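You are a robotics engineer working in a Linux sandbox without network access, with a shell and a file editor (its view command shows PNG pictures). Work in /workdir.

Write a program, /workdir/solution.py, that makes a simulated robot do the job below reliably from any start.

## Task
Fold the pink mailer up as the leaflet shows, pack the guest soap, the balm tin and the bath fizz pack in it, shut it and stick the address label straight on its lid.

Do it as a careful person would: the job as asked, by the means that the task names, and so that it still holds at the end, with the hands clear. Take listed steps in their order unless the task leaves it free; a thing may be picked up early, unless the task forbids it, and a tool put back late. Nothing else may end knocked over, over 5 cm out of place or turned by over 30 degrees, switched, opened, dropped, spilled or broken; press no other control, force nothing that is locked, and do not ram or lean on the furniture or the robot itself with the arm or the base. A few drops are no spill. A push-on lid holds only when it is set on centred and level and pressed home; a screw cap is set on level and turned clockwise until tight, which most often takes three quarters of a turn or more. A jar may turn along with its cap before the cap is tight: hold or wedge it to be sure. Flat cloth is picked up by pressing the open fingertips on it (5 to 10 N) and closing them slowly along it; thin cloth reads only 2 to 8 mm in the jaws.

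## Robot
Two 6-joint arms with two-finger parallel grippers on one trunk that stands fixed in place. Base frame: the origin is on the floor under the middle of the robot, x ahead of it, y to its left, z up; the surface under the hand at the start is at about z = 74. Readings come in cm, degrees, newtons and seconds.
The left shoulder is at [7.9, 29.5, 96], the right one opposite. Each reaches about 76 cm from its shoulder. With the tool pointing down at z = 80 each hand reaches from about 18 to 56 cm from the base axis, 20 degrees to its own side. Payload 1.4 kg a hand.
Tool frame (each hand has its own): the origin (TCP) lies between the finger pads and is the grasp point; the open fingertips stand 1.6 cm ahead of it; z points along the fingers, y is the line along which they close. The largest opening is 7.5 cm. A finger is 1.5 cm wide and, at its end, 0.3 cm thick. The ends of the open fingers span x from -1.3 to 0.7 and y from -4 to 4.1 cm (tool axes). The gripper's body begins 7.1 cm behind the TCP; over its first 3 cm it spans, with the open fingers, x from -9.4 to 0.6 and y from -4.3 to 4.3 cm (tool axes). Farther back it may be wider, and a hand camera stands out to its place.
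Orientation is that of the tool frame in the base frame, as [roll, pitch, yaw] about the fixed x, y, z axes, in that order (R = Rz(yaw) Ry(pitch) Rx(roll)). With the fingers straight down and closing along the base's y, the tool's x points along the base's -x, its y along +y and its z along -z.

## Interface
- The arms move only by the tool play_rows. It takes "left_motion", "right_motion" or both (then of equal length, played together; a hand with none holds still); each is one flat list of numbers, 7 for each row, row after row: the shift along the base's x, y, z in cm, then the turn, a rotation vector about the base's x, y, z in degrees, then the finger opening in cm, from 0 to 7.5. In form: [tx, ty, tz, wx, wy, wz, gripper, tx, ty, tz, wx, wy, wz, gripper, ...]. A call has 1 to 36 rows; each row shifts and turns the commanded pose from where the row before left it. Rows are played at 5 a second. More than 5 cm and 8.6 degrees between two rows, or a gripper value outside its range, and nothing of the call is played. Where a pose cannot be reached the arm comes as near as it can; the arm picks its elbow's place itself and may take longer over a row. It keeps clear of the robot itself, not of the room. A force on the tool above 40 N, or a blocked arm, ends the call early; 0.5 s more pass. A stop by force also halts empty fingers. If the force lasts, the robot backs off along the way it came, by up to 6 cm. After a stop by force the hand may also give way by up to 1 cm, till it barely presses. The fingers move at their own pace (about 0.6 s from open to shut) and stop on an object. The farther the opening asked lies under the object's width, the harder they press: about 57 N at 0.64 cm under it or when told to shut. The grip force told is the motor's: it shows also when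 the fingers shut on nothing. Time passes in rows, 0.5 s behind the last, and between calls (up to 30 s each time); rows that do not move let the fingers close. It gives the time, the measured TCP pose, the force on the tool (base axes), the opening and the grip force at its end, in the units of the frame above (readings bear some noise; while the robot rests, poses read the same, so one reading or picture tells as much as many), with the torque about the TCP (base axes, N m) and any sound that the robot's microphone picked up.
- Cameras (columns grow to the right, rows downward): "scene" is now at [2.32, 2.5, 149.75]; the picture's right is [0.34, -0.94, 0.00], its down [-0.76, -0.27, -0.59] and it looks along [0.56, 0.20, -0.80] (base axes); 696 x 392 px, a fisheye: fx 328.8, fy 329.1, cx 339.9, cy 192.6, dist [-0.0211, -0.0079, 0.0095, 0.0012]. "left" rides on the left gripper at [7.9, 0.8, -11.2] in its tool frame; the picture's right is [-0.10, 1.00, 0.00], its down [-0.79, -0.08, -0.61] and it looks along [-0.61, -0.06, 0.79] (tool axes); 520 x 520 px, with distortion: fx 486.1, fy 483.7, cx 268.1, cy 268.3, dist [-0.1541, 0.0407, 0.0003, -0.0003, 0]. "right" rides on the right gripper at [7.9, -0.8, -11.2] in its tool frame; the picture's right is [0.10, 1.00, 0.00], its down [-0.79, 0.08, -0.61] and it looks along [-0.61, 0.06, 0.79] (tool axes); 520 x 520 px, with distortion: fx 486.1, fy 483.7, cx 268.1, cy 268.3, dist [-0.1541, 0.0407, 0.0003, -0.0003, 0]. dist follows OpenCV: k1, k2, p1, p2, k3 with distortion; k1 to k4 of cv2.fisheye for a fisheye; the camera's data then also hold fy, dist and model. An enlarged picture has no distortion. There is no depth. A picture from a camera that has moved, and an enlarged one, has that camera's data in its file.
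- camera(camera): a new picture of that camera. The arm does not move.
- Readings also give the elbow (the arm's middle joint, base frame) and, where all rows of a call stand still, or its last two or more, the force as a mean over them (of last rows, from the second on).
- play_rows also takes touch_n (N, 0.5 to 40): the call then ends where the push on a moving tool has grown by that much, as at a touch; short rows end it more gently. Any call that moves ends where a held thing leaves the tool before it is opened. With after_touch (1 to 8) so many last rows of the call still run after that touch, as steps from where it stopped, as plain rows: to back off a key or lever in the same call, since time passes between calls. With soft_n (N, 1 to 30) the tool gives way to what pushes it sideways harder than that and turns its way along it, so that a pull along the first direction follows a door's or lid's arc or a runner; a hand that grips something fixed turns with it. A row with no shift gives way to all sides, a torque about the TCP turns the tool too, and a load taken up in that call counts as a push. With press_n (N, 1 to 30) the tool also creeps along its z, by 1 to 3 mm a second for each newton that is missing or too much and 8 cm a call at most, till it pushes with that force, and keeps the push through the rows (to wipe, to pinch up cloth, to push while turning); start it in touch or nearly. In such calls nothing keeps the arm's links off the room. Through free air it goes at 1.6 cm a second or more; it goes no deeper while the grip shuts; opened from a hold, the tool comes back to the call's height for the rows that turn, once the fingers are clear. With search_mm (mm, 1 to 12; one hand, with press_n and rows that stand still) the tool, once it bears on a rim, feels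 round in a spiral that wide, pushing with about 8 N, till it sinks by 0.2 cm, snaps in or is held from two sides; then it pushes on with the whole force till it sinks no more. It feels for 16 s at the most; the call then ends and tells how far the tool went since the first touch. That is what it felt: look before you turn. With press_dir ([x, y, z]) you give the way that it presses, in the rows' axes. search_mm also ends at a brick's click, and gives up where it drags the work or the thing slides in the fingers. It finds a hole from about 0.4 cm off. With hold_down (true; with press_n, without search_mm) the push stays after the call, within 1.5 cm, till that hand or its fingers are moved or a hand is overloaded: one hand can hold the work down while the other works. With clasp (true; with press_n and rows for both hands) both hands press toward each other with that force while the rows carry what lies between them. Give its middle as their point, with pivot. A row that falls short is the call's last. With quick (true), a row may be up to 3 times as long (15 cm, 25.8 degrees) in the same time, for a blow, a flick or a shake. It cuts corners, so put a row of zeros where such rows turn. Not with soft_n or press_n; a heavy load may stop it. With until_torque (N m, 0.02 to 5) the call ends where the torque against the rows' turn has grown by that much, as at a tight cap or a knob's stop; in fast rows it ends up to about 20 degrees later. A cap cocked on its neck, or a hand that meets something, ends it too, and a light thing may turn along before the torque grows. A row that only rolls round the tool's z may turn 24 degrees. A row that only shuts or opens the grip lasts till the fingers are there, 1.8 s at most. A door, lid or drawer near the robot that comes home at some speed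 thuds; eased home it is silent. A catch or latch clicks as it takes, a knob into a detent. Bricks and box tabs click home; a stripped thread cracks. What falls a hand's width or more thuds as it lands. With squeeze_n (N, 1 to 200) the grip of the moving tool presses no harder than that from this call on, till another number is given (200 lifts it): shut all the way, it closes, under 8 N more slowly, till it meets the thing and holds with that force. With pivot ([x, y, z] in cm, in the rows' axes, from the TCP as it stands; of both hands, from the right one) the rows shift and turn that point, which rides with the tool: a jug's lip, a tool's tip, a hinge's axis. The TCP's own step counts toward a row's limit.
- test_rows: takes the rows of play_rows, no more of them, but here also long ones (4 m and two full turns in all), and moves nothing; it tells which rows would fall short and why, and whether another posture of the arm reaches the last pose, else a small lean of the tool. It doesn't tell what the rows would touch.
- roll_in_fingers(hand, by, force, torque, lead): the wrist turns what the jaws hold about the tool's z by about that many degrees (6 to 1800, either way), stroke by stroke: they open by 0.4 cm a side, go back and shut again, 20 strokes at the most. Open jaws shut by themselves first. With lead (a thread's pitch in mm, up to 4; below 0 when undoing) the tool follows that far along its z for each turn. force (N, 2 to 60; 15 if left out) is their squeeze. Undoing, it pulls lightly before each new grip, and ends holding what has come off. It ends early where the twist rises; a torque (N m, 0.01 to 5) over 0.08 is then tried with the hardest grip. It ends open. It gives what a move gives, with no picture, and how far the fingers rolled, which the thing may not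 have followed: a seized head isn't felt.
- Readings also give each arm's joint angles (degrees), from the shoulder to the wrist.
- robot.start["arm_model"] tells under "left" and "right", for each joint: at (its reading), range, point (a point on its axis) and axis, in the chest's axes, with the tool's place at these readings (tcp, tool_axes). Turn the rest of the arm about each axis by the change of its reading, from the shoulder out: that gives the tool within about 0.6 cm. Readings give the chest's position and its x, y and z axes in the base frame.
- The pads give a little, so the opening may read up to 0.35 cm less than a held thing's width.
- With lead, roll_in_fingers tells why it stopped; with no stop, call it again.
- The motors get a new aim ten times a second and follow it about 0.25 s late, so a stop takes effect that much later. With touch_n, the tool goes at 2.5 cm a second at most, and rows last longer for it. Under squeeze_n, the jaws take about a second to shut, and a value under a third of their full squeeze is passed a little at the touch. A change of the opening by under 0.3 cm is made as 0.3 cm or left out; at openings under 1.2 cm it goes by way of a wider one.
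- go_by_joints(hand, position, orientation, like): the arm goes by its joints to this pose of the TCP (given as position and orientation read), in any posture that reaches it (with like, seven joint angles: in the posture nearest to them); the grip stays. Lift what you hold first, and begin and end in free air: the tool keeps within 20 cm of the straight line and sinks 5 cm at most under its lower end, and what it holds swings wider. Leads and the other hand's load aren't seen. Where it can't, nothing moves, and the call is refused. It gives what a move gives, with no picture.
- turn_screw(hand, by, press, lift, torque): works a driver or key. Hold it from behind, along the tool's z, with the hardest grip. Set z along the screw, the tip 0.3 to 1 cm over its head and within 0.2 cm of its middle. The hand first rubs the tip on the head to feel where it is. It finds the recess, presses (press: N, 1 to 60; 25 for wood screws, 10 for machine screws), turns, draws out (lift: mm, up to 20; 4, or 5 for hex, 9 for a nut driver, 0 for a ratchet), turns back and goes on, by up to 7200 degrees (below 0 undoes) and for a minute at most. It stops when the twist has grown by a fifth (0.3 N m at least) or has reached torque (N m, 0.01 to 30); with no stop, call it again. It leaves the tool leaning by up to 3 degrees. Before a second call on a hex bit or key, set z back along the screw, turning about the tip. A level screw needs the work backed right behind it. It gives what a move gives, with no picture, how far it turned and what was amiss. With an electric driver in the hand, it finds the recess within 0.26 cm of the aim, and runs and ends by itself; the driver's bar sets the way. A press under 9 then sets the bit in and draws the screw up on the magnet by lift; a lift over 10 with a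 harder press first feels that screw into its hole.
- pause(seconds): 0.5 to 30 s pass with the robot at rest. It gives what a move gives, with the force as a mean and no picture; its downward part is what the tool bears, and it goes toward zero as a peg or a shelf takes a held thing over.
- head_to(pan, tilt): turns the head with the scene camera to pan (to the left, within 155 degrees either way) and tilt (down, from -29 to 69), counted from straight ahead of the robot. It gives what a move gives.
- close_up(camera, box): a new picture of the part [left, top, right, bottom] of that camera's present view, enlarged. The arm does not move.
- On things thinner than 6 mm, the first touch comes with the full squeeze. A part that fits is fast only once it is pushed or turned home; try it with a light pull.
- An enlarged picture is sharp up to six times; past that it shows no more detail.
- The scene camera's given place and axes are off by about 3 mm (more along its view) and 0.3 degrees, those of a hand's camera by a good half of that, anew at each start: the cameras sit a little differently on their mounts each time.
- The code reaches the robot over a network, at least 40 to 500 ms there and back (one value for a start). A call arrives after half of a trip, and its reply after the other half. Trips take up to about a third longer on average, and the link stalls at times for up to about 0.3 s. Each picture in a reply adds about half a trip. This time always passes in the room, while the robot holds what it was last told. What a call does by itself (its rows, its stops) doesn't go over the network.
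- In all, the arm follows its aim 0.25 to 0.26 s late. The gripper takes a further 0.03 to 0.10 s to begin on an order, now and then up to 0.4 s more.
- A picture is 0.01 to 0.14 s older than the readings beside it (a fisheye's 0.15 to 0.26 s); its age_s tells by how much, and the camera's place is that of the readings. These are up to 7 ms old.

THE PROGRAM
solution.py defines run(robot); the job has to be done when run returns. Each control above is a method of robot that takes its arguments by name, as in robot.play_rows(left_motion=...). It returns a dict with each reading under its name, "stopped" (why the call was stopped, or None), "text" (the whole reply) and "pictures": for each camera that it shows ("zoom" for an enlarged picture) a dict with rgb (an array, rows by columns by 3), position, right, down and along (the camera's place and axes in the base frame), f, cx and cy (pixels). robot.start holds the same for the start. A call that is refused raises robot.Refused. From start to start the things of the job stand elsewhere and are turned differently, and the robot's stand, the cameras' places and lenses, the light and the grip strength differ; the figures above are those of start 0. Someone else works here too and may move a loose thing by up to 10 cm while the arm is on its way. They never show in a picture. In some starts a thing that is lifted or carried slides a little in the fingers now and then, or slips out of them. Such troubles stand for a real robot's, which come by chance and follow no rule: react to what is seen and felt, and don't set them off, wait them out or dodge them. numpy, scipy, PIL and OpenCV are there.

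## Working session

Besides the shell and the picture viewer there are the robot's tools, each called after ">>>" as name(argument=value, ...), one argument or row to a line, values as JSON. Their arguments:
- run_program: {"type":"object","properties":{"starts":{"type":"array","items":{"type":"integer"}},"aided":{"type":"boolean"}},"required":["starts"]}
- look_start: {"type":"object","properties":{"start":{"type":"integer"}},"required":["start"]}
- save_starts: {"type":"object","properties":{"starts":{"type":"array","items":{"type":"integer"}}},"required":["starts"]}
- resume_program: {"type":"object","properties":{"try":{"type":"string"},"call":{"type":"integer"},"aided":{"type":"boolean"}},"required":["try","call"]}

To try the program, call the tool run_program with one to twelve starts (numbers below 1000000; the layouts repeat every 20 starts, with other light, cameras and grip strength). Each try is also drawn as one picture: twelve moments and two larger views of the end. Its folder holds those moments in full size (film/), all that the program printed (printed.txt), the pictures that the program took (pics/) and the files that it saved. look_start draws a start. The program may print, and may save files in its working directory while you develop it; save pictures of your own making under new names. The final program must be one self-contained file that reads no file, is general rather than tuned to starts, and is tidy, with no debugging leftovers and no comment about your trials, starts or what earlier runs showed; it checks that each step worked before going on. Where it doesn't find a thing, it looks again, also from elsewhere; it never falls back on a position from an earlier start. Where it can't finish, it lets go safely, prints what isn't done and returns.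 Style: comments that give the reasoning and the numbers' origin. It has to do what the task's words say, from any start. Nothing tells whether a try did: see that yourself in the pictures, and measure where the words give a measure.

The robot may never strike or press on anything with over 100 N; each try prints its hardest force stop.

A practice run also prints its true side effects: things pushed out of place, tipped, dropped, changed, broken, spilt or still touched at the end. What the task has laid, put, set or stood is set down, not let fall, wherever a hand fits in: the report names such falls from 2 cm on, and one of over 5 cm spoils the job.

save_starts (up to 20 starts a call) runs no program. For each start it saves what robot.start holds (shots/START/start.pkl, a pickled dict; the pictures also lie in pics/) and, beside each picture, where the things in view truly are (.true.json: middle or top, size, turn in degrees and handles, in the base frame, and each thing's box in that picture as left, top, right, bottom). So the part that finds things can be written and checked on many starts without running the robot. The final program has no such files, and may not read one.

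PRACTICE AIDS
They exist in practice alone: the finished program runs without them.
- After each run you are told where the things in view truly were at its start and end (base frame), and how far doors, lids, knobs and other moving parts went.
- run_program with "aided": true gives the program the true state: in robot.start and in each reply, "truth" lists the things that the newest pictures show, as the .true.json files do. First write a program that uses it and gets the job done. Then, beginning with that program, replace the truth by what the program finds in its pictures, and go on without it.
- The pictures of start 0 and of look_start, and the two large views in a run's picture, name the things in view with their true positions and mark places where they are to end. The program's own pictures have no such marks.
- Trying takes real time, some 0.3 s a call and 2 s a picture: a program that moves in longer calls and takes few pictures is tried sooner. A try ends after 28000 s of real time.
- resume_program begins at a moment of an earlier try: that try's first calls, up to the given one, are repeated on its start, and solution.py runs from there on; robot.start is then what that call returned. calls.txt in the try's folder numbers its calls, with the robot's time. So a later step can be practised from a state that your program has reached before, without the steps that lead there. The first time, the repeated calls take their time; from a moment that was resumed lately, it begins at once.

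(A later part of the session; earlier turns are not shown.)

```bash
cd /workdir && sed -n 1,420p solution.py
```

```text
"""Fold the pink mailer, pack the three gifts, shut it and stick the address label on.

The order is the leaflet's: back and front wall with their ears, side walls rolled over the ears till their tabs click,
gifts, the lid's wings and tuck, lid, label.

Three things shape the program:
- The arms are soft and their readings are some degrees off. So the flat blank first serves to calibrate arms and cameras,
  and every move carries the force that it is to exert, which is turned into an offset of the joints' aim.
- Creases spring back to about half of the angle that they were bent to. So flaps are bent far past square, and then stand by themselves.
- Things slip or get moved. So a model of the mailer is matched to a picture after each step, and a step is repeated till it is seen to be done.

Units are cm, degrees, newtons and seconds. The mailer's frame lies under the middle of its base: u toward the back wall, v to the left, z up.
"""
import copy
import re
from functools import partial

import cv2
import numpy as np
from scipy.optimize import least_squares
from scipy.spatial.transform import Rotation as Rot

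HANDS = ("left", "right")
SIDE = {"left": 1, "right": -1}
OTHER = {"left": "right", "right": "left"}
X, Y, Z = np.eye(3)


# ---- Poses and arm kinematics ----------------------------------------------------------------------------------------------------------------------


def unit(v):
    v = np.asarray(v, float)
    return v / np.linalg.norm(v)


def rot(axis, deg):
    return cv2.Rodrigues(unit(axis) * np.radians(deg))[0]


def rotvec(R):
    """Rotation vector of R in degrees."""
    return Rot.from_matrix(R).as_rotvec(degrees=True)


def from_rotvec(w):
    return cv2.Rodrigues(np.radians(np.asarray(w, float)))[0]


def pose(R=None, p=(0, 0, 0)):
    T = np.eye(4)
    if R is not None:
        T[:3, :3] = R
    T[:3, 3] = p
    return T


def inv(T):
    return pose(T[:3, :3].T, -T[:3, :3].T @ T[:3, 3])


def apply(T, pts):
    return np.asarray(pts, float) @ T[:3, :3].T + T[:3, 3]


def about(point, axis, deg):
    """The turn about an axis through a point."""
    R = rot(axis, deg)
    return pose(R, np.asarray(point) - R @ point)


# Link lengths and joint ranges are those of the robot's arm model, without its fixed third joint.
UPPER, FORE, FORE_BEND, WRIST = 26.4, np.hypot(24.5, 6.0), np.degrees(np.arctan2(6.0, 24.5)), 7.4
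TOOL_HOME = np.array([[0., 0, 1], [0, 1, 0], [-1, 0, 0]])
TCP_FROM_WRIST = np.array([4.4, 0, 16.63])
LOW = np.array([-140., -88, 2, -88, -88, -118])
HIGH = np.array([140., 118, 175, 88, 88, 118])


def links(hand, q):
    """Frames at the shoulder, elbow, wrist pitch, wrist centre and TCP."""
    T1 = pose(rot(Z, q[0]), (6, 30 * SIDE[hand], 96)) @ pose(rot(Y, q[1]), (2, 0, 0))
    T2 = T1 @ pose(rot(Y, q[2] - 90), (0, 0, UPPER))
    T3 = T2 @ pose(rot(Y, q[3]), (24.5, 0, 6))
    T4 = T3 @ pose(rot(Z, q[4]) @ rot(X, q[5]) @ TOOL_HOME, (WRIST, 0, 0))
    return T1, T2, T3, T4, T4 @ pose(p=TCP_FROM_WRIST)


def fk(hand, q):
    return links(hand, q)[-1]


def ik(hand, T):
    """Joint angles for a TCP pose and the margin (degrees) to the nearest limit; below 0 it is out of reach."""
    R = T[:3, :3]
    w = T[:3, 3] - R @ TCP_FROM_WRIST - (6, 30 * SIDE[hand], 96)
    q1 = np.degrees(np.arctan2(w[1], w[0]))
    M = rot(Z, -q1) @ R @ TOOL_HOME.T
    pitch = np.arctan2(-M[2, 0], M[0, 0])
    if pitch < -np.pi / 2:
        pitch += 2 * np.pi
    q5 = np.degrees(np.arcsin(np.clip(M[1, 0], -1, 1)))
    q6 = np.degrees(np.arctan2(-M[1, 2], M[1, 1]))
    r, h = np.hypot(w[0], w[1]) - 2 - WRIST * np.cos(pitch), w[2] + WRIST * np.sin(pitch)
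    d = np.hypot(r, h)
    bend = np.degrees(np.arccos(np.clip((d * d - UPPER ** 2 - FORE ** 2) / (2 * UPPER * FORE), -1, 1)))
    q2 = np.degrees(np.arctan2(r, h) - np.arccos(np.clip((d * d + UPPER ** 2 - FORE ** 2) / (2 * UPPER * d), -1, 1)))
    q3 = bend + FORE_BEND
    q = np.array([q1, q2, q3, np.degrees(pitch) - q2 - q3 + 90, q5, q6])
    return q, min((q - LOW).min(), (HIGH - q).min(), 5 * (UPPER + FORE - 0.5 - d))


def reachable(hand, T):
    """T, or else what becomes of it when the joints stay within their limits."""
    return fk(hand, np.clip(ik(hand, T)[0], LOW + 1.5, HIGH - 1.5))


def read_pose(hand, reply):
    return pose(Rot.from_euler("xyz", reply[hand + "_orientation"], degrees=True).as_matrix(), reply[hand + "_position"])


def between(A, B):
    """The shift and the turn, in the base's axes, that lead from A to B."""
    return np.r_[B[:3, 3] - A[:3, 3], rotvec(B[:3, :3] @ A[:3, :3].T)]


def blend(A, B, t):
    return pose(from_rotvec(t * rotvec(B[:3, :3] @ A[:3, :3].T)) @ A[:3, :3], (1 - t) * A[:3, 3] + t * B[:3, 3])


def aim(heading, tilt, roll=0):
    """Tool axes: the fingers point down, leaning by tilt toward heading; at roll 0 the camera is on the near side."""
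    return rot(Z, heading) @ rot(Y, -tilt) @ rot(Z, roll) @ np.diag([-1., 1, -1])


def jacobian(hand, q, point):
    """Shift (m) of a point of the tool and the tool's turn, for each radian of each joint."""
    T1, T2, T3, T4, T = links(hand, q)
    axes = [Z, T1[:3, 1], T2[:3, 1], T3[:3, 1], T3[:3, 2], T4[:3, 2]]
    origins = [np.array([6, 30 * SIDE[hand], 96])] + [F[:3, 3] for F in (T1, T2, T3, T4, T4)]
    return np.array([np.r_[np.cross(a, apply(T, point) - o) / 100, a] for a, o in zip(axes, origins)]).T


# ---- Models of the mailer, the cameras and the robot -----------------------------------------------------------------------------------------------

# The card's thickness, as the jaws read it.
CARD = 0.26


def _mirrored(half):
    return half + [(u, -v) for u, v in reversed(half)]


def _panels():
    """For each panel: its parent, a point and the axis of its crease, and its outline in the flat blank, measured in enlarged pictures."""
    notch = [(-11.05 + 1.1 * np.cos(a), 1.1 * np.sin(a)) for a in np.radians([90, 65, 40, 15])]
    ear = [(5.95, 8.48), (5.95, 13.45), (6.3, 13.8), (9.2, 13.8), (10.6, 11.4), (10.8, 8.48)]
    P = {
        "base": (None, (0, 0), None, _mirrored([(5.65, 8.83), (-5.65, 8.83)])),
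        "front": ("base", (-5.65, 0), Y, _mirrored([(-5.65, 8.6), (-11.05, 8.6)] + notch)),
        "back": ("base", (5.65, 0), -Y, _mirrored([(5.65, 8.6), (11.0, 8.6)])),
        "lid": ("back", (10.96, 0), -Y, _mirrored([(10.96, 7.83), (22.1, 7.83)])),
        "tuck": ("lid", (21.96, 0), -Y, _mirrored([(21.96, 7.35), (24.9, 7.35), (25.9, 7.05), (26.65, 6.3), (26.95, 5.3)])),
    }
    for hand, s in SIDE.items():
        def side(points, su=1):
            return [(su * u, s * v) for u, v in points]
        P[hand + " outer"] = ("base", (0, s * 8.83), s * X, side([(5.78, 8.83), (5.78, 14.24), (-5.78, 14.24), (-5.78, 8.83)]))
        P[hand + " top"] = (hand + " outer", (0, s * 14.12), s * X, side([(5.38, 14.12), (5.38, 14.82), (-5.38, 14.82), (-5.38, 14.12)]))
        P[hand + " inner"] = (hand + " top", (0, s * 14.82), s * X, side([(5.38, 14.82), (5.15, 20.02), (-5.15, 20.02), (-5.38, 14.82)]))
        P[hand + " front ear"] = ("front", (0, s * 8.48), s * X, side(ear, -1))
        P[hand + " back ear"] = ("back", (0, s * 8.48), s * X, side(ear))
        P[hand + " wing"] = ("lid", (0, s * 7.7), s * X, side(
            [(11.25, 7.7), (11.45, 8.7), (12.3, 9.85), (13.9, 11.1), (16.0, 12.2), (19.95, 12.2), (21.45, 7.7)]))
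    return P


PANELS = _panels()


def panel_poses(angles):
    """The pose that takes each panel from the flat blank to where it is, given the angles of the creases."""
    out = {}
    for name, (parent, pivot, axis, _) in PANELS.items():
        out[name] = pose(p=(0, 0, CARD / 2)) if parent is None else out[parent] @ about((*pivot, 0), axis, angles.get(name, 0))
    return out


def halved(image):
    return cv2.resize(image, None, fx=0.5, fy=0.5, interpolation=cv2.INTER_AREA)


class View:
    """A picture with its camera: T is the pose, f and c are focal lengths and centre, k is the distortion."""

    def __init__(self, pic):
        self.rgb = np.asarray(pic["rgb"], np.float32)
        axes = np.c_[pic["right"], pic["down"], pic["along"]]
        self.T = pose(Rot.from_matrix(axes).as_matrix(), pic["position"])
        self.f, self.c = np.array([pic["f"], pic.get("fy", pic["f"])]), np.array([pic["cx"], pic["cy"]])
        self.model, self.k = pic.get("model"), pic.get("dist")

    def pixels(self, cam):
        """Pixels of points given in the camera's own frame."""
        xy = cam[..., :2] / np.maximum(cam[..., 2:], 1e-3)
        r2 = (xy ** 2).sum(-1, keepdims=True) + 1e-12
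        if self.model == "fisheye":
            t = np.arctan(np.sqrt(r2))
            xy = xy * t * np.polyval([*self.k[3::-1], 1], t * t) / np.sqrt(r2)
        elif self.model:
            r2 = np.minimum(r2, 1.5)
            xy = xy * (1 + self.k[0] * r2 + self.k[1] * r2 ** 2 + self.k[4] * r2 ** 3)
        return xy * self.f + self.c

    def project(self, pts):
        return self.pixels(apply(inv(self.T), pts))

    def on_level(self, px, z):
        """Where the ray through a pixel of an enlarged picture, which has no distortion, meets the height z."""
        ray = self.T[:3, :3] @ np.r_[(px - self.c) / self.f, 1]
        return self.T[:3, 3] + ray * (z - self.T[2, 3]) / ray[2]

    def from_above(self, x, y, z, image=None):
        """The picture, or an image of the same size, spread on a level grid."""
        return self.sample(self.project(np.stack([x, y, np.full_like(x, z)], -1)), image)

    def halved(self):
        view = copy.copy(self)
        view.rgb, view.f, view.c = halved(self.rgb), self.f / 2, self.c / 2 - 0.25
        return view

    def inside(self, px, margin=2):
        h, w = self.rgb.shape[:2]
        return (px[..., 0] >= margin) & (px[..., 0] < w - 1 - margin) & (px[..., 1] >= margin) & (px[..., 1] < h - 1 - margin)

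    def sample(self, px, image=None):
        px = np.asarray(px, np.float32)
        return cv2.remap(self.rgb if image is None else image, px[..., 0], px[..., 1], cv2.INTER_LINEAR)


def block(xs, ys, zs):
    """The corners of a box."""
    return np.array([(x, y, z) for x in xs for y in ys for z in zs], float)


def drum(a, b, radius, sides=8):
    """The corners of a prism from a to b."""
    axis = unit(np.subtract(b, a))
    spoke = radius * unit(np.cross(axis, (0.1, 0.2, 0.3)))
    return np.array([end + rot(axis, deg) @ spoke for end in np.array([a, b]) for deg in range(0, 360, 360 // sides)])


# The hand in tool axes, the wrist and the forearm in their links' axes: from the robot's description and its outline in the pictures.
FINGER = [np.r_[block((-0.6, 0.6), (0, 0.3), [1.6]), block((-2.9, 0.6), (0, 0.7), [-0.9])],
          np.r_[block((-2.9, 0.6), (0, 0.7), [-0.9]), block((-6.3, 0.6), (0, 2.3), [-4.5])],
          np.r_[block((-6.3, 0.6), (0, 2.3), [-4.5]), block((-10.3, 0.6), (0, 2.3), (-5.8, -8.2))]]
PALM = [block((-10.2, 0.6), (-4.4, 4.4), (-7.1, -9.3)), block((-10, -7), (-1.5, 1.5), (-9, -12)), drum((-4.4, 0, -9.3), (-4.4, 0, -19), 3.2),
        block((7.3, 10.2), (-2, 2), (-10.6, -13.8)), drum((8.5, 0, -13), (-1.5, 0, -12), 0.8)]
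WRIST_PARTS = [block((4.4, 10.4), (-3, 3), (3, 9.0)), drum((0, -3.6, 0), (0, 3.6, 0), 3.6), block((0, 7.4), (-2.5, 2.5), (0, 6))]
FOREARM = [drum((4, 0, 6), (24.5, 0, 6), 3.2), block((-4, 8), (-4, 4), (-4, 9))]


def arm_parts(hand, q, width):
    """The arm as convex bodies (their corners in the base frame): the two fingertips first."""
    _, elbow, pitch, _, tcp = links(hand, q)
    fingers = [(part + (0, width / 2, 0)) * (1, s, 1) for part in FINGER for s in (1, -1)]
    return [apply(T, part) for T, parts in ((tcp, fingers + PALM), (pitch, WRIST_PARTS), (elbow, FOREARM)) for part in parts]


def _directions(n=700):
    """Directions spread evenly over the sphere, and the six axes."""
    z, turn = np.linspace(-1, 1, n), np.arange(n) * np.pi * (3 - np.sqrt(5))
    return np.r_[np.c_[np.sqrt(1 - z * z) * np.cos(turn), np.sqrt(1 - z * z) * np.sin(turn), z], np.eye(3), -np.eye(3)].T


DIRECTIONS = _directions()


class Fences:
    """Convex bodies to keep clear of."""

    def __init__(self, bodies):
        self.low = np.array([(body @ DIRECTIONS).min(0) for body in bodies], np.float32)

    def gaps(self, bodies):
        """The gap from each of these bodies to each fence: the widest slab that fits between the two."""
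        high = np.array([(body @ DIRECTIONS).max(0) for body in bodies], np.float32)
        return (self.low - high[:, None]).max(-1)


def panel_bodies(box, angles):
    return {name: apply(box @ T, [(u, v, z) for u, v in PANELS[name][3] for z in (-CARD / 2, CARD / 2)]) for name, T in panel_poses(angles).items()}


# The plate that bears the arms and the two shoulder posts, as seen from the head.
TRUNK = [block((-10, 15.5), (-36, 36), (60, 85)), drum((6, 30, 85), (6, 30, 101), 4.5), drum((6, -30, 85), (6, -30, 101), 4.5)]


# ---- Seeing ----------------------------------------------------------------------------------------------------------------------------------------


def pinkness(rgb):
    """The card lacks green, while the wood's green lies midway between its red and blue. Shade cancels out."""
    return (rgb[..., 0] + rgb[..., 2] - 2 * rgb[..., 1]) / (rgb.sum(-1) + 30)


def flat_mask(scale, size, turn=0.0):
    """The flat blank seen from above: rows run along x, columns along y, the base's middle in the centre."""
    mask = np.zeros((size, size), np.uint8)
    for panel in PANELS.values():
        pts = np.array(panel[3]) @ rot(Z, turn)[:2, :2].T
        cv2.fillPoly(mask, [np.round(16 * (pts[:, ::-1] * scale + size // 2)).astype(np.int32)], 1, shift=4)
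    return mask


def flat_outline():
    """Points 3 mm apart on the blank's outline and their outward normals, without those in its narrow slits."""
    scale, size = 40, 2400
    mask = flat_mask(scale, size)
    c = max(cv2.findContours(mask, cv2.RETR_EXTERNAL, cv2.CHAIN_APPROX_NONE)[0], key=len)[:, 0, ::-1].astype(float)
    t = np.roll(c, -5, 0) - np.roll(c, 5, 0)
    n = (np.c_[t[:, 1], -t[:, 0]] / (np.linalg.norm(t, axis=1)[:, None] + 1e-9))[::12]
    c = c[::12]
    free = mask[tuple((c + 0.6 * scale * n).astype(int).T)] == 0
    return np.c_[(c[free] - size // 2) / scale, np.full(free.sum(), CARD)], np.c_[n[free], np.zeros(free.sum())]


OUTLINE, OUTWARD = flat_outline()


def nudge(x):
    """The pose of a shift x[:3] and a turn x[3:6]."""
    return pose(from_rotvec(x[3:6]), x[:3])


def level(x, y, z, yaw):
    """The pose of a thing that lies flat."""
    return pose(rot(Z, yaw), (x, y, z))


def apart(A, B):
    """How far two places differ: cm of shift, with three degrees of turn counted as one."""
    return np.linalg.norm(between(A, B) / (1, 1, 1, 3, 3, 3))


def within(frame, place, length, width):
    """Whether a place lies within that length and width of a frame's origin."""
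    return bool((abs(apply(inv(frame), place[:3, 3])[:2]) < (length, width)).all())


def yaw_of(T):
    return np.degrees(np.arctan2(T[1, 0], T[0, 0]))


def search_blank(view, table):
    """The flat blank's place anywhere on the table, or None: its shape has to be pink, and a 2 cm band around it must not be."""
    scale, size = 2, 121
    x, y = np.meshgrid(np.arange(-20, 100, 1 / scale), np.arange(-70, 70, 1 / scale), indexing="ij")
    rgb = cv2.GaussianBlur(view.from_above(x, y, table), (0, 0), 0.8)
    p = pinkness(rgb)
    lit = rgb.mean(-1) > 90
    wood = np.percentile(p[lit & (x > 20) & (x < 65) & (abs(y) < 45)], 35)
    seen = ((p > wood + 0.05) & lit).astype(np.float32) - ((p < wood + 0.03) & lit)
    best = (-1,)
    for yaw in range(-180, 180, 3):
        mask = flat_mask(scale, size, yaw)
        template = 1.5 * mask.astype(np.float32) - 0.5 * cv2.dilate(mask, np.ones((9, 9))).astype(np.float32)
        _, score, _, (col, row) = cv2.minMaxLoc(cv2.matchTemplate(seen, template, cv2.TM_CCORR))
        at = row + size // 2, col + size // 2
        best = max(best, (score / abs(template).sum(), x[at], y[at], table, yaw))
    return level(*best[1:]) if best[0] > 0.35 else None


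class Sighting:
    """The flat blank's outline matched in one picture; blank is its pose in the camera's frame. The edge is sought across the outline within ever
    shorter reaches (pixels): first as a change of colour, at last as the sharpest step. Dark areas are the robot."""

    def __init__(self, view, blank, reaches):
        self.view, self.blank = view, blank
        rgb = view.rgb
        pink = cv2.GaussianBlur(rgb[..., 0] + rgb[..., 2] - 2 * rgb[..., 1], (0, 0), 1.2)
        box = np.ones((9, 9))
        dark = (rgb.mean(-1) < 0.5 * np.percentile(rgb.mean(-1), 80)).astype(np.uint8)
        hidden = cv2.dilate(cv2.morphologyEx(dark, cv2.MORPH_OPEN, box), box).astype(np.float32)
        x = np.zeros(6)
        for reach in reaches:
            p, along, out = (view.pixels(apply(self.blank, OUTLINE + 0.05 * d)) for d in (0, np.cross(Z, OUTWARD), OUTWARD))
            n = (along - p)[:, ::-1] * (-1, 1)
            n *= (np.sign(((out - p) * n).sum(1)) / (np.linalg.norm(n, axis=1) + 1e-9))[:, None]
            steps = np.linspace(-reach, reach, max(41, 2 * reach + 1))
            line = p[:, None] + steps[:, None] * n[:, None]
            if reach > 5:
                edge = -np.gradient(view.sample(line, pink), steps, axis=1)
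            else:
                slope = np.gradient(view.sample(line), steps, axis=1)
                edge = np.linalg.norm(slope, axis=-1) * (slope[..., 2] < 0)
            clear = view.inside(line, 4) & (view.sample(line, hidden) < 0.1)
            edge *= clear
            k = edge.argmax(1)
            visible = clear[:, len(steps) // 2]
            ok = (edge.max(1) > 3) & view.inside(p) & (k > 0) & (k < len(steps) - 1)
            self.points, self.normals, self.found = OUTLINE[ok], n[ok], line[ok, k[ok]]
            fit = least_squares(lambda x: np.r_[self.misfit(blank @ nudge(x)), x / (2, 2, 2, 4, 4, 4)], x, loss="cauchy", f_scale=reach / 6)
            x, self.blank = fit.x, blank @ nudge(fit.x)
        hits = (abs(self.misfit(self.blank)) < 1.5).sum()
        self.good = hits > 70 and hits > 0.7 * visible.sum()
        self.information = fit.jac.T @ fit.jac
        around = view.pixels(apply(self.blank, OUTLINE + 1.5 * OUTWARD))
        self.wood = np.median(view.sample(around[None])[0, ok], axis=0) if ok.any() else None

    def misfit(self, blank):
        return ((self.view.pixels(apply(blank, self.points)) - self.found) * self.normals).sum(1)


def cut_edges(name):
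    """The sides of a panel that are no creases, as strips of the card's thickness, and the ways they face."""
    corners = np.array([(u, v, 0) for u, v in PANELS[name][3]], float)
    creases = [((*pivot, 0), axis) for other, (parent, pivot, axis, _) in PANELS.items() if parent and name in (other, parent)]
    strips, facing = [], []
    for a, b in zip(corners, np.roll(corners, -1, 0)):
```

```bash
cd /workdir && sed -n 421,760p solution.py
```

```text
        if not any(abs(np.cross(np.array([a, b]) - pivot, axis)).max() < 0.25 for pivot, axis in creases):
            out = unit(np.cross(b - a, Z))
            strips.append(np.array([a, b, b, a]) + np.outer((1, 1, -1, -1), CARD / 2 * Z))
            facing.append(out * np.sign(out @ (a - corners.mean(0))))
    return corners, np.reshape(strips, (-1, 4, 3)), np.reshape(facing, (-1, 3))


SHAPES = {name: cut_edges(name) for name in PANELS}


def fill(image, px, value):
    cv2.fillPoly(image, [np.round(16 * np.clip(px, -1e4, 1e4)).astype(np.int32)], value, shift=4)


def shadow(view, bodies):
    """The pixels that convex bodies cover."""
    mask = np.zeros(view.rgb.shape[:2], np.uint8)
    for body in bodies:
        fill(mask, cv2.convexHull(view.project(body).astype(np.float32)), 1)
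    return mask


def climb(score, x, steps, rounds=4):
    """The nearest summit of a score, sought along one number after the other with ever shorter steps."""
    x, best = np.array(x, float), score(x)
    for scale in 0.5 ** np.arange(rounds):
        before = -np.inf
        while best > before:
            before = best
            for step in scale * np.r_[np.diag(steps), -np.diag(steps)]:
                while (trial := score(x + step)) > best:
                    x, best = x + step, trial
    return x, best


class Likeness:
    """How well a drawing of the mailer matches a picture. Its faces are pink; its cut edges show the flutes as a fine, hard pattern."""

    def __init__(self, view, wood, hiding):
        self.view = view.halved()
        grey, square = np.log(cv2.GaussianBlur(view.rgb[..., 1], (0, 0), 0.7) + 15), np.ones((7, 7))
        rough = cv2.morphologyEx(grey, cv2.MORPH_CLOSE, square) - cv2.morphologyEx(grey, cv2.MORPH_OPEN, square)
        free = 1 - cv2.dilate(shadow(self.view, hiding), square)
        # The card's pinkness lies about 0.1 over the wood's, so the line between them is drawn at 0.05.
        pink = np.clip((pinkness(self.view.rgb) - pinkness(wood) - 0.05) / 0.03, -1, 1).astype(np.float32)
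        closed = cv2.morphologyEx(pink, cv2.MORPH_CLOSE, square[:5, :5])
        self.face = pink * free
        self.edge = cv2.GaussianBlur(np.clip(halved(rough) / 0.2 - 0.4, 0, 3) + closed - pink - 1, (0, 0), 0.7) * free

    def drawing(self, box, angles):
        """1 on faces and 2 on cut edges; the higher panels cover the lower."""
        image = np.zeros(self.face.shape, np.uint8)
        poses, seen = panel_poses(angles), inv(self.view.T) @ box
        for name in sorted(PANELS, key=lambda name: apply(poses[name], SHAPES[name][0])[:, 2].mean()):
            (corners, strips, facing), T = SHAPES[name], seen @ poses[name]
            fill(image, self.view.pixels(apply(T, corners)), 1)
            for strip in self.view.pixels(apply(T, strips[facing @ unit(inv(T)[:3, 3]) > 0.55])):
                fill(image, strip, 2)
        return image

    def score(self, box, angles):
        image = self.drawing(box, angles)
        return self.face[image == 1].sum() + self.edge[image == 2].sum()

    def share(self, box, angles):
        """The share of the drawn faces that is pink in the picture."""
        seen = self.face[self.drawing(box, angles) == 1]
        return (seen > 0).sum() / max(1, np.count_nonzero(seen))

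    def placed(self, box, angles):
        """The best match anywhere in the picture; one that lies far from the expected place must be clearly better."""
        found = [box]
        for turn in range(-40, 41, 8):
            turned = box @ pose(rot(Z, turn))
            overlap = cv2.matchTemplate(np.pad(self.face, 90), (self.drawing(turned, angles) > 0).astype(np.float32), cv2.TM_CCORR)
            turned[:3, 3] = self.view.on_level(self.view.project(box[:3, 3]) + cv2.minMaxLoc(overlap)[3] - 90, box[2, 3])
            found.append(turned)
        return max(found, key=lambda place: self.score(place, angles) - 150 * min(8, apart(place, box)))

    def fit(self, box, angles, loose):
        """The mailer's place and the angles of the loose panels."""
        def state(x):
            return box @ level(x[0], x[1], 0, x[2]), angles | dict(zip(loose, x[3:] + coupling * x[0]))

        def score(x):
            return self.score(*state(x)) - 0.5 * abs(x[3:] - expected).sum()

        # The upright lid (16 cm with its tuck) leans by 3.6 degrees against each cm of shift, so that its top edge keeps its match.
        expected, coupling = np.array([angles[name] for name in loose]), np.array([3.6 * (name == "lid") for name in loose])
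        box, x = self.placed(box, angles), np.r_[0., 0, 0, expected]
        for _ in range(2):
            for k, name in enumerate(loose, 3):
                x = max([x] + [np.r_[x[:k], angle, x[k + 1:]] for angle in range(-60 * ("front ear" in name), 121, 2)], key=score)
            x, _ = climb(score, x, [0.4, 0.4, 2] + [4] * len(loose))
        return state(x)


LABEL, TIN = "address label", "balm tin"
# Length, width (across which they are gripped) and height, measured in enlarged pictures. Only the tin's lid is yellow.
GIFTS = {"guest soap": (4.0, 6.2, 2.2), "bath fizz pack": (7.8, 3.8, 2.4), TIN: (4.7, 4.7, 2.1)}
BODIES = {name: block((-a / 2, a / 2), (-b / 2, b / 2), (0, c)) for name, (a, b, c) in (GIFTS | {LABEL: (9, 6, 0)}).items()}
BODIES[TIN] = drum((0, 0, 0), (0, 0, 2.1), 2.35, 24)
COLOURED = BODIES | {TIN: drum((0, 0, 1.2), (0, 0, 2.1), 2.35, 24)}
# In the label's frame: the label's first 2.7 cm jut out over the feeder's edge.
FEEDER = block((-1.8, 9.7), (-6, 6), (-7.5, 0))
BOARD = block((-11.5, 11.5), (-6, 6), (0, 0.8))


def colours(rgb, wood):
    """Masks of the colours that matter. Red and blue are taken against green, and all against the table's wood, which cancels the light's cast."""
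    ratio = np.log((cv2.GaussianBlur(rgb, (0, 0), 1) + 8) / (wood + 8))
    red, blue, light = ratio[..., 0] - ratio[..., 1], ratio[..., 2] - ratio[..., 1], ratio.mean(-1)
    grey = (blue - red > 0.11) & (blue > 0.04) & (blue < 0.33) & (abs(red + 0.09) < 0.11)
    paper = light > np.maximum(-0.25, cv2.dilate(light, np.ones((len(light) // 4,) * 2)) - 0.3)
    return {"guest soap": (blue > 0.29) & (red > 0.03),
            "bath fizz pack": (red < -0.25) & (blue < 0.25) & (light > -1.6),
            TIN: (blue < -0.27) & (red < 0.2),
            LABEL: grey & paper,
            "dark": (blue > 0) & (light < -0.4) | grey & ~paper,
            "clutter": (grey | (blue < -0.25)) & (light > -0.6) | (blue > 0.33) & (red < 0)}


def candidates(view, wood, name, z):
    """Middles of the patches, seen from above at height z, that have a thing's colour and about its size; the likeliest first."""
    x, y = np.meshgrid(np.arange(15, 75, 0.25), np.arange(-65, 65, 0.25), indexing="ij")
    masks = colours(view.from_above(x, y, z), wood)
    mask = masks[name].astype(np.uint8)
    mask = cv2.morphologyEx(cv2.morphologyEx(mask, cv2.MORPH_OPEN, np.ones((3, 3))), cv2.MORPH_CLOSE, np.ones((15, 15)))
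    _, _, stats, middles = cv2.connectedComponentsWithStats(mask)
    misfit = abs(np.log(stats[:, cv2.CC_STAT_AREA] / 16 / np.ptp(BODIES[name][:, :2], axis=0).prod()))
    if name == LABEL:
        misfit += 1 - 3 * cv2.blur(masks["dark"].astype(np.float32), (60, 60))[tuple(middles[:, ::-1].astype(int).T)].clip(0, 0.4)
    return [level(15 + middles[k, 1] / 4, -65 + middles[k, 0] / 4, z, 0) for k in np.argsort(misfit)[:6] if misfit[k] < 1.1]


def match_thing(view, wood, name, guess, turns=(0,), near=False, hiding=()):
    """The place near guess where a thing's outline covers most of its colour, and that colour's share in it, less what spills over.
    White is part of the wrappers, so it counts a little for them. Only a near camera can also tell the distance."""
    masks, free = colours(view.rgb, wood), shadow(view, hiding) == 0
    worth = np.select([masks[name], masks[LABEL]], [1, 0.3], -1).astype(np.float32)
    worth = cv2.morphologyEx(worth, cv2.MORPH_CLOSE, np.ones((9, 9))) * free
    body, ray = COLOURED[name], unit((guess - view.T)[:3, 3])
    across = unit(np.cross(ray, Z))
    axes = np.c_[across, np.cross(across, ray), ray] if near else guess[:3, :3] * (1, 1, 0)

    def place(x):
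        return pose(p=axes @ x[:3]) @ guess @ pose(rot(Z, x[3]))

    def cover(body, x):
        return shadow(view, [apply(place(x), body)]) > 0

    def matt(x):
        """From near by, the tin's top mirrors the lamp or the dark hand: where it has no colour, it is left out."""
        return cover(body, x) > (cover(body[24:], x) & ~masks[name] if name == TIN and near else False)

    def score(x):
        return worth[matt(x)].sum() - 30 * abs(x[:2]).sum() - 700 * x[2] ** 2

    x = max((climb(score, np.r_[0., 0, 0, turn], (0.5, 0.5, 0.5, 8), 5) for turn in turns), key=lambda found: found[1])[0]
    if name == LABEL and len(turns) > 1:
        x = max(x, x + (0, 0, 0, 180), key=lambda x: masks["dark"][cover(FEEDER, x)].sum())
    spill = masks[name][cover(body * (1.4, 1.4, 1), x) > cover(body, x)].sum()
    return place(x), (masks[name][matt(x) & free].sum() - 1.5 * spill) / ((matt(x) & free).sum() + 100)


# ---- Moving ----------------------------------------------------------------------------------------------------------------------------------------

TIP = np.array([0, 0, 1.6])
OPEN = 7.5
# N m for each degree that a joint lags behind its aim, from the force readings against that lag.
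STIFFNESS = np.radians([80, 80, 80, 10, 10, 10])


class Push:
    """An item of a path: the force (base axes) that a point of the tool is to exert from there on."""

    def __init__(self, force=(0, 0, 0), point=TIP):
        self.force, self.point = np.r_[force, np.subtract(point, TIP)], point


class Pace:
    """An item of a path: the fingertips' speed (cm/s) from there on. With swing the arm finds its own way round obstacles."""

    def __init__(self, speed, swing=False):
        self.speed, self.swing = speed, swing


TRAVEL, CARRY, BRISK, STEADY, SLOW = Pace(22, swing=True), Pace(15, swing=True), Pace(12), Pace(6), Pace(3)


class Failed(Exception):
    """A step did not work."""

    pass


def tool(p, R, point=TIP):
    """The TCP pose that puts a point of the tool at p."""
    return pose(R, np.asarray(p, float) - R @ point)


def rows_needed(hand, a, b, speed):
    """At 5 rows a second, for fingertips that go at that speed (cm/s); no joint turns by more than 7 degrees a row."""
    way = np.linalg.norm(apply(fk(hand, b), TIP) - apply(fk(hand, a), TIP))
    return int(np.ceil(max(way / speed * 5, abs(b - a).max() / min(7, speed * 1.2)) - 1e-6))


def straight(hand, start, end, count):
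    """Joint angles that take the fingertips along a straight line."""
    a, b = (fk(hand, q) @ pose(p=TIP) for q in (start, end))
    line = np.linspace(start, end, count + 1)[1:]
    for k in range(count - 1):
        q, margin = ik(hand, blend(a, b, (k + 1) / count) @ pose(p=-TIP))
        if margin > 0 and abs(q - line[k]).max() < 45:
            line[k] = q
    return line


def slack(q, way):
    """How far the joints stand off their readings: shoulder and wrist sag with their level reach, and the unloaded joints have play."""
    upper, fore, hand = np.cos(np.radians([90 - q[1], q[1] + q[2] - 90 - FORE_BEND, q[1] + q[2] + q[3] - 90]))
    return np.array([0, 0.33 * upper + 0.2 * fore, 0, 1.4 * hand, 0, 0]) - way * (0.13, 0.1, 0, 0, 0.15, 0.13)


class Arm:
    """One arm: q, grip and push are what is wanted, sent is the commanded pose, way is the side (-1 to 1) toward which each joint last moved. The
    errors of joints (offset), shoulder (stand) and camera (mount) and the joints' lags (bias, friction) are found by calibrating."""

    spring, carried = np.zeros(6), ()

    def __init__(self, hand, reply):
        self.hand = hand
        self.sent = read_pose(hand, reply)
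        self.q = ik(hand, self.sent)[0]
        self.grip = OPEN
        self.offset, self.stand, self.mount = np.zeros(6), np.eye(4), np.eye(4)
        self.way = np.zeros(6)
        self.friction = np.array([0.35, 1.5, 1.0, 1.0, 0.9, 0.65])
        self.bias = np.array([0, -0.3, 0.1, -0.2, 0, 0])
        self.push = Push().force
        self.note(reply)

    def note(self, reply):
        self.read = read_pose(self.hand, reply)
        self.q_read = ik(self.hand, self.read)[0]
        self.width, self.joints = reply[self.hand + "_width"], list(reply[self.hand + "_joint angles"])

    def motors(self, q):
        """The readings at which the real arm puts its tool where the ideal one does at q."""
        q = ik(self.hand, inv(self.stand) @ fk(self.hand, q))[0]
        return q - self.offset - slack(q, self.way)

    @property
    def goal(self):
        return fk(self.hand, self.q)

    @property
    def now(self):
        """Where the tool really is."""
        return self.stand @ fk(self.hand, self.q_read + self.offset + slack(self.q_read, self.way))

    @property
    def parts(self):
        return arm_parts(self.hand, ik(self.hand, self.now)[0], self.width)

    @property
    def aimed_parts(self):
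        """The arm as it is commanded: the robot checks that against itself, though a push keeps the real arm short of it."""
        return arm_parts(self.hand, self.motors(self.q) + self.yielding(self.q, self.push), self.grip)

    def yielding(self, q, push):
        """By how many degrees the joints give way under a push."""
        return jacobian(self.hand, q, TIP + push[3:])[:3].T @ push[:3] / STIFFNESS

    def command(self, q, push):
        """The pose to command: each joint is aimed past q by its friction and by what the push makes it yield. A lasting hard push eases the
        friction."""
        spring = self.yielding(q, push)
        turn = spring - self.spring if np.allclose(q, self.q) else q - self.q
        self.way = 0.5 * self.way if push[2] < -6 and np.allclose(turn, 0) else np.clip(self.way + turn / 0.15, -1, 1)
        self.q, self.push, self.spring = q, push, spring
        aimed = np.clip(self.motors(q) + self.bias + self.friction * self.way + spring, LOW + 0.3, HIGH - 0.3)
        return fk(self.hand, aimed)


class Rig:
    """The robot: its moves, pictures and calibration."""

    def __init__(self, robot):
        self.robot = robot
        self.arm = {hand: Arm(hand, robot.start) for hand in HANDS}
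        self.table = 74.0
        self.scene_mount = np.eye(4)
        self.clicks, self.rolled = 0, ()
        self.box = self.board = self.head = self.holder = self.label_held = None
        self.angles, self.things, self.places, self.wood = dict.fromkeys(PANELS, 0.0), {}, {}, {}

    def call(self, name, **arguments):
        try:
            reply = getattr(self.robot, name)(**arguments)
        except self.robot.Refused as why:
            raise Failed(f"{name} was refused: {why}") from why
        self.clicks += sum(line.count("click") for line in reply["text"].splitlines() if line.startswith("heard"))
        if "left_position" in reply:
            for arm in self.arm.values():
                arm.note(reply)
        return reply

    def sampled(self, hand, path, speed, swing):
        """Joint angles, opening and push, one for each row, along a path. Its items are poses, openings, pushes
        and paces; those in one tuple are reached together."""
        arm = self.arm[hand]
        q, grip, push, out = arm.q, arm.grip, arm.push, []
        for item in path:
            end, width, force, n = q, grip, push, 0
            for goal in item if isinstance(item, tuple) else [item]:
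                if isinstance(goal, Pace):
                    speed, swing = goal.speed, goal.swing
                elif isinstance(goal, Push):
                    force = goal.force
                    n = max(n, 1, np.linalg.norm((force - push)[:3]) / 6)
                elif np.isscalar(goal):
                    width, n = goal, max(n, 1)
                else:
                    end, margin = ik(hand, goal)
                    if margin < -2.5:
                        raise Failed(f"the {hand} hand cannot reach {goal[:3, 3].round(1)}")
            if swing and end is not q:
                corners = self.route(hand, q, end, max(grip, width))
                line = np.concatenate([np.linspace(a, b, rows_needed(hand, a, b, speed) + 1)[1:] for a, b in zip(corners, corners[1:])])
            else:
                line = straight(hand, q, end, max(int(np.ceil(n)), rows_needed(hand, q, end, speed)))
            for k, step in enumerate(line):
                t = (k + 1) / len(line)
                out.append((step, grip + t * (width - grip), push + t * (force - push)))
            q, grip, push = end, width, force
        return out

    def obstacles(self, hand):
        other = self.arm[OTHER[hand]]
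```

```bash
cd /workdir && sed -n 761,1080p solution.py
```

```text
        card = list(panel_bodies(self.box, self.angles).values()) if self.box is not None else []
        return [*TRUNK, block((0, 99), (-99, 99), (60, self.table)), *card, *self.things.values(), *arm_parts(other.hand, other.q, other.grip)]

    def route(self, hand, start, end, width):
        """Corners of a way through free air, in joint angles: the direct one, or else ever wider detours and variations of the best so far,
        till one is clear."""
        fences, rng = Fences(self.obstacles(hand)), np.random.default_rng(0)

        def room(q):
            return fences.gaps(arm_parts(hand, q, width) + [apply(fk(hand, q), body) for body in self.arm[hand].carried])

        # Each part keeps 2 cm from each obstacle, or the gap that it has at the way's ends.
        needed, best = np.minimum(2, np.minimum(room(start), room(end))) - 0.3, (-np.inf, None)
        for count in range(240):
            if count > 40 and count % 2 and len(best[1]) > 2:
                spread, stops = 4, best[1][1:-1]
            else:
                spread, stops = 2 + count / 16, [start + t * (end - start) for t in sorted(rng.random(2 if count else 0))]
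            corners = [start, end]
            for stop in stops:
                via, margin = ik(hand, pose(p=spread * (rng.normal(size=3) * 0.6 + 0.4 * Z)) @ fk(hand, stop))
                corners[-1:] = [via, end] if margin > 2 else [end]
            worst = np.inf
            for q in rng.permutation(np.concatenate([np.linspace(a, b, rows_needed(hand, a, b, 9) + 2) for a, b in zip(corners, corners[1:])])):
                worst = min(worst, (room(q) - needed).min())
                if worst < best[0]:
                    break
            else:
                best = worst, corners
                if worst >= 0:
                    break
        return best[1]

    def move(self, paths, speed=6.0, swing=False, rest=1, **options):
        """Play paths ({hand: items}) together, then rest for some rows. Openings under 1.2 cm would go by way of a wider one, so they mean shut."""
        steps = {hand: self.sampled(hand, path, speed, swing) for hand, path in paths.items()}
        rows = []
        for k in range(max(map(len, steps.values())) + rest):
            rows.append({})
            for hand, step in steps.items():
                arm = self.arm[hand]
                q, arm.grip, push = step[min(k, len(step) - 1)]
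                rows[-1][hand] = arm.command(q, push), arm.grip * (arm.grip >= 1.2)
        self.play(rows, **options)

    def short_steps(self, rows):
        """The rows, with others put between them where a step is over the limit of 5 cm or 8.6 degrees."""
        before, out = {hand: arm.sent for hand, arm in self.arm.items()}, []
        for row in rows:
            parts = 1 + int(max((np.linalg.norm(between(before[hand], T).reshape(2, 3), axis=1) / (4.9, 8.5)).max() for hand, (T, _) in row.items()))
            out += [{hand: (blend(before[hand], T, (n + 1) / parts), width) for hand, (T, width) in row.items()} for n in range(parts)]
            before = {hand: T for hand, (T, _) in row.items()}
        return out

    def play(self, rows, **options):
        """Send rows ({hand: (commanded pose, opening)}). A call that ends early leaves the commanded poses unknown, so they are set anew."""
        while rows:
            rows = self.short_steps(rows)
            count = -(-len(rows) // -(-len(rows) // 36))
            motions = {hand + "_motion": [] for hand in rows[0]}
            for row in rows[:count]:
                for hand, (T, width) in row.items():
                    motions[hand + "_motion"] += [*between(self.arm[hand].sent, T).tolist(), float(width)]
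                    self.arm[hand].sent = T
            reply = self.call("play_rows", **motions, **options)
            short = re.search(r"\(row (\d+): ([^;]*); short by ([\d.]+) cm", reply["text"])
            gave = re.search(r"stopped in row (\d+).*the held thing left", reply["text"])
            # A joint has just grazed its stop: carry on from that row.
            if short and not reply["stopped"] and "meet" not in short[2] and float(short[3]) < 0.3:
                count = int(short[1])
                for hand, (T, _) in rows[count - 1].items():
                    self.command_anew(hand, T)
            elif reply["stopped"] or "out of reach" in reply["text"]:
                wanted = {hand: (arm.sent, arm.grip) for hand, arm in self.arm.items()}
                for hand, arm in self.arm.items():
                    self.command_anew(hand, arm.read)
                if not gave or any(len(arm.carried) for arm in self.arm.values()):
                    for arm in self.arm.values():
                        arm.q, arm.way, arm.push = ik(arm.hand, arm.now)[0], np.zeros(6), Push().force
                    raise Failed("a move ended early: " + str(reply["stopped"] or short and short[2]))
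                # A flap that gives way between the jaws is taken for a dropped thing: carry on from that row.
                count = min(count, int(gave[1]))
                self.play([wanted | rows[count - 1]])
            rows = rows[count:]

    def command_anew(self, hand, T):
        """Rows are relative, so an absolute move to about the present pose ties the commanded pose down."""
        arm = self.arm[hand]
        arm.sent = T
        try:
            self.call("go_by_joints", hand=hand, position=T[:3, 3].tolist(), like=arm.joints,
                      orientation=Rot.from_matrix(T[:3, :3]).as_euler("xyz", degrees=True).tolist())
        except Failed:
            arm.sent = arm.read

    def go(self, hand, *path, **how):
        self.move({hand: path}, **how)

    def zoom(self, middle, radius):
        """An enlarged scene picture of a ball of that radius."""
        spokes = np.array([self.scene.T[:3, k] * s for k in (0, 1) for s in (1, -1)])
        px = self.scene.project(np.asarray(middle) + radius * spokes)
        size = np.array(self.scene.rgb.shape[1::-1])
        box = np.r_[np.clip(px.min(0), 0, size - 20), np.clip(px.max(0), 20, size)]
        view = View(self.call("close_up", camera="scene", box=[int(b) for b in box])["pictures"]["zoom"])
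        view.T = view.T @ self.scene_mount
        return view

    def overview(self, pan=0, tilt=58):
        if self.head != (pan, tilt):
            self.head = pan, tilt
            self.call("head_to", pan=pan, tilt=tilt)
            self.call("pause", seconds=0.5)
        self.scene = View(self.call("camera", camera="scene")["pictures"]["scene"])
        self.scene.T = self.scene.T @ self.scene_mount
        return self.scene

    def hand_view(self, hand):
        arm = self.arm[hand]
        view = View(self.call("camera", camera=hand)["pictures"][hand])
        view.on_tool = inv(arm.read) @ view.T
        view.T = arm.now @ view.on_tool @ arm.mount
        return view

    def park(self, *hands):
        """Beside the shoulders the hands hide nothing and leave each other room."""
        places = {hand: pose(aim(SIDE[hand] * 40, 0), (25, SIDE[hand] * 46, 98)) for hand in hands}
        paths = {hand: [T] for hand, T in places.items() if not np.allclose(T, self.arm[hand].goal)}
        if paths:
            self.move(paths, speed=20, swing=True)

    def calibrate(self):
        """Find the flat blank, and view it with each hand's camera in six attitudes that spread over the wrist's range. Each view refines the errors
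        of arms and cameras; the joints' lags in these moves give their friction."""
        self.park(*HANDS)
        self.scene_mount = np.eye(4)
        for pan, tilt in ((0, 58), (15, 50), (-15, 50), (0, 66)):
            blank = search_blank(self.overview(pan, tilt), self.table)
            if blank is not None:
                break
        else:
            raise Failed("the mailer was not found")
        view = self.zoom(apply(blank, (6, 0, 0)), 24)
        above = Sighting(view, inv(view.T) @ blank, (25, 12, 6, 4, 3))
        self.wood, sights = {"scene": above.wood}, []
        for hand, arm in self.arm.items():
            s, lags = SIDE[hand], []
            middle = apply(blank, (3, 0, 0))
            bearing = np.degrees(np.arctan2(middle[1] - 30 * s, middle[0] - 6))
            for turn, tilt, roll, distance in ((0, 20, 85, 32), (-50, 35, 100, 26), (-30, 12, 20, 31), (0, 5, -10, 26), (40, 30, -110, 31), (-40, 30, -50, 27)):
                R = aim(bearing + s * turn, tilt, s * roll)
                # The camera's place and line of sight in tool axes are those of the robot's description.
                T = tool(middle, R, np.array([7.9, 0, -11.2]) + distance * np.array([-0.61, 0, 0.79]))
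                T[2, 3] = max(T[2, 3], self.table + 11)
                T[0, 3] = max(T[0, 3], 33)
                while ik(hand, T)[1] < 6 and ik(hand, T)[0][2] < 70:
                    T[:3, 3] -= rot(Z, bearing) @ X
                if ik(hand, T)[1] < 3:
                    continue
                self.go(hand, T, speed=20, swing=True, rest=3)
                view = self.hand_view(hand)
                sight = Sighting(view, inv(view.T) @ blank, (60, 40, 25, 15, 8, 5, 4))
                lags.append((arm.way, ik(hand, arm.sent)[0] - arm.q_read))
                if sight.good:
                    sights.append((arm, arm.q_read, arm.way, view.on_tool, sight))
                    blank = self.adjust(blank, above, sights)
                    self.wood[hand] = sight.wood
            way, lag = np.array(lags).transpose(1, 2, 0)
            for j in range(6):
                A = np.r_[np.c_[np.ones(way.shape[1]), way[j]], np.eye(2)]
                arm.bias[j], arm.friction[j] = np.linalg.lstsq(A, np.r_[lag[j], arm.bias[j], arm.friction[j]], rcond=None)[0]
            self.park(hand)
        self.box = blank
        self.overview()
        return self.look() < 1.5 and all(sum(sight[0] is arm for sight in sights) >= 3 for arm in self.arm.values())

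    def adjust(self, blank, above, sights):
        """Fit the blank's place, the table's height and the errors of arms and cameras so that all sightings agree. Gives the blank's place."""
        def weights(sight):
            return np.linalg.cholesky(np.linalg.inv(np.linalg.inv(sight.information) + np.diag(np.repeat((0.04, 0.08), 3) ** 2))).T

        def offset(A, B):
            D = inv(A) @ B
            return np.r_[D[:3, 3], rotvec(D[:3, :3])]

        def adopt(x):
            for arm, y in zip(self.arm.values(), x[10:].reshape(2, -1)):
                shoulder = pose(p=(6, 30 * SIDE[arm.hand], 96))
                arm.offset, arm.mount, arm.stand = y[:6], nudge(y[6:12]), shoulder @ nudge(np.r_[y[12:], 0]) @ inv(shoulder)
            self.table, self.scene_mount = 74 + x[2], nudge(x[4:10])
            return level(blank[0, 3] + x[0], blank[1, 3] + x[1], self.table, yaw_of(blank) + x[3])

        def misfit(x):
            place = adopt(x)
            cameras = [above.view.T @ self.scene_mount]
            cameras += [arm.stand @ fk(arm.hand, q + arm.offset + slack(q, way)) @ on_tool @ arm.mount for arm, q, way, on_tool, _ in sights]
            errors = np.concatenate([W @ offset(sight.blank, inv(camera) @ place) for camera, (sight, W) in zip(cameras, weighted)])
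            return np.r_[x / spread, errors / (1 + (errors / 3) ** 2) ** 0.25]

        # Likely sizes of the errors, after the robot's description: joints, camera mount, shoulder; then blank, scene camera, both arms.
        per_arm = [0.6, 0.35, 0.2, 1.7, 1.6, 2.2] + [0.17, 0.17, 0.25] + [0.13] * 3 + [0.43] * 3 + [0.7] * 2
        spread = np.array([3, 3, 0.1, 5] + [0.25, 0.25, 0.4] + [0.25] * 3 + 2 * per_arm)
        weighted = [(sight, weights(sight)) for sight in [above] + [sight[-1] for sight in sights]]
        fit = least_squares(misfit, 0 * spread, x_scale=spread, ftol=1e-4)
        return adopt(fit.x)


# ---- Keeping track ---------------------------------------------------------------------------------------------------------------------------------

# After a try at shutting: untouched, with the tuck creased, sprung half open, shut.
LID_STATES = [{"lid": lid, "tuck": tuck} for lid, tuck in ((0, 0), (0, 68), (50, 75), (90, 89))]


class Watch(Rig):
    """Keeps track of the mailer (box, angles), of the things to handle (places) and of all that is in the way (things)."""

    def hiding(self):
        """The robot's bodies that may hide things from the head."""
        return [part for arm in self.arm.values() for part in arm.parts] + TRUNK[:1]

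    def look(self, *loose, behind=()):
        """Find the mailer anew, with the angles of the loose panels, also where it is partly behind some bodies. Gives how far it is from where it
        was expected. A far jump has to be confirmed by a second picture; the third is a wide one."""
        expected, guesses = self.box, LID_STATES if "tuck" in loose else [{}]
        if len(self.rolled) == 2 and self.angles["lid"] < 45 and "lid" not in loose:
            loose = "lid", *loose
        for radius in (21, 21, 40, 21):
            likeness = Likeness(self.zoom(apply(self.box, (4, 0, 3)), radius), self.wood["scene"], [*self.hiding(), *behind])
            fits = [likeness.fit(self.box, self.angles | guess, loose) for guess in guesses]
            before, (self.box, angles) = self.box, max(fits, key=lambda fit: likeness.score(*fit))
            if radius < 30 and apart(before, self.box) < 6 and likeness.share(self.box, angles) > 0.6:
                self.angles = angles
                return apart(expected, self.box)
        raise Failed("the mailer is not to be seen")

    def approach(self, hand, *path):
        """Bring a hand near the mailer. Unless the other one holds it, someone may have moved it meanwhile."""
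        self.go(hand, TRAVEL, *path, rest=0)
        if self.arm[OTHER[hand]].goal[2, 3] > self.table + 20 and self.look() > 1.5:
            raise Failed("the mailer has been moved")

    def support(self, name, place):
        """The height of what a thing lies on at that place: feeder, board, table or the mailer's base."""
        if name == LABEL:
            return self.table + 7.5
        if self.board is None or within(self.board, place, 11.5, 6):
            return self.table + 0.8
        return self.table + CARD * within(self.box, place, 5.6, 8.8)

    def note(self, name, place):
        self.places[name] = place
        self.things["feeder" if name == LABEL else name] = apply(place, FEEDER if name == LABEL else BODIES[name])
        return place

    def find(self, name):
        """Look for a thing where it was last, then all over the table, then with the head turned."""
        def guesses():
            if name in self.places:
                yield self.places[name]
            high = 0.7 * BODIES[name][:, 2].max()
            for pan, tilt in ((0, 58), (25, 52), (-25, 52), (0, 67), (0, 58)):
                for guess in candidates(self.overview(pan, tilt), self.wood["scene"], name, self.table + (7.5 if name == LABEL else 0.8) + high):
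                    yield guess

        for guess in guesses():
            view = self.zoom(guess[:3, 3], 9)
            guess = level(*guess[:2, 3], self.support(name, guess), yaw_of(guess))
            place, share = match_thing(view, self.wood["scene"], name, guess, (0, 60, 120), hiding=self.hiding())
            if share > (0.65 if name == LABEL else 0.35):
                return self.note(name, place)
        raise Failed(f"the {name} is not to be seen")

    def seen_at(self, camera, name, expected):
        """Where a camera sees a thing near its expected place, if it does. What the hand's own camera sees is free of the arm's errors."""
        if camera == "scene":
            place, share = match_thing(self.zoom(expected[:3, 3], 9), self.wood[camera], name, expected, hiding=self.hiding())
        else:
            view = self.hand_view(camera)
            nearer = [apply(self.places[gift], BODIES[gift]) for gift in GIFTS
                      if gift != name and 3 < (inv(view.T) @ self.places[gift])[2, 3] < (inv(view.T) @ expected)[2, 3] - 1]
            place, share = match_thing(view, self.wood[camera], name, expected, near=True, hiding=self.arm[camera].parts[:4] + nearer)
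        if share > 0.35 and np.linalg.norm((place - expected)[:3, 3] / (3, 3, 1.2)) < 1:
            return pose(expected[:3, :3], place[:3, 3]) if name == TIN else place

    def confirm(self, camera, name, expected):
        place = self.seen_at(camera, name, expected)
        if place is None:
            raise Failed(f"the {name} is not where it should be")
        return place

    def survey(self):
        """Find the gifts, their board, the label and the clutter."""
        soap, fizz, tin, _ = (self.find(name)[:3, 3] for name in BODIES)
        # The gifts lie in a row along the board's middle.
        self.board = level(*np.median([soap, fizz, tin], axis=0)[:2], self.table, np.degrees(np.arctan2(*(soap - fizz)[1::-1])))
        self.things["board"] = apply(self.board, BOARD)
        self.find_clutter()

    def find_clutter(self):
        """Find, in strips of 4 cm, the near edge of whatever stands at the back of the table. Behind it a slope is fenced off that covers both a heap
        of cloth and the leaning leaflet."""
        x, y = np.meshgrid(np.arange(40, 85, 0.5), np.arange(-42, 58, 0.5), indexing="ij")
        self.things = {name: body for name, body in self.things.items() if not name.startswith("clutter")}
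        view = self.zoom((55, 0, self.table), 58)
        known = cv2.dilate(shadow(view, self.things.values()), np.ones((17, 17)))
        clutter = (colours(view.rgb, self.wood["scene"])["clutter"] > known).astype(np.uint8)
        clutter = cv2.morphologyEx(view.from_above(x, y, self.table, clutter), cv2.MORPH_OPEN, np.ones((3, 3)))
        for k in range(0, x.shape[1], 8):
            if (rows := np.flatnonzero(clutter[:, k:k + 8].any(1))).size:
                self.things[f"clutter {k}"] = np.array([(x[rows[0], 0] + back, y[0, k] + left, self.table + up)
                                                        for back, up in ((0, 0), (0, 2), (3, 7), (16, 27), (20, 0)) for left in (0, 4)])


# ---- The steps -------------------------------------------------------------------------------------------------------------------------------------

# The middle of the pads in tool axes.
PAD = np.array([-0.5, 0, 0.3])
# The moment (N cm) that bends 1 cm of crease, from the force readings.
CREASE = 1.35
# For each gift: u and v of its place, which leaves room for the fingers and for the tuck behind the front wall; how far before its middle it is
```

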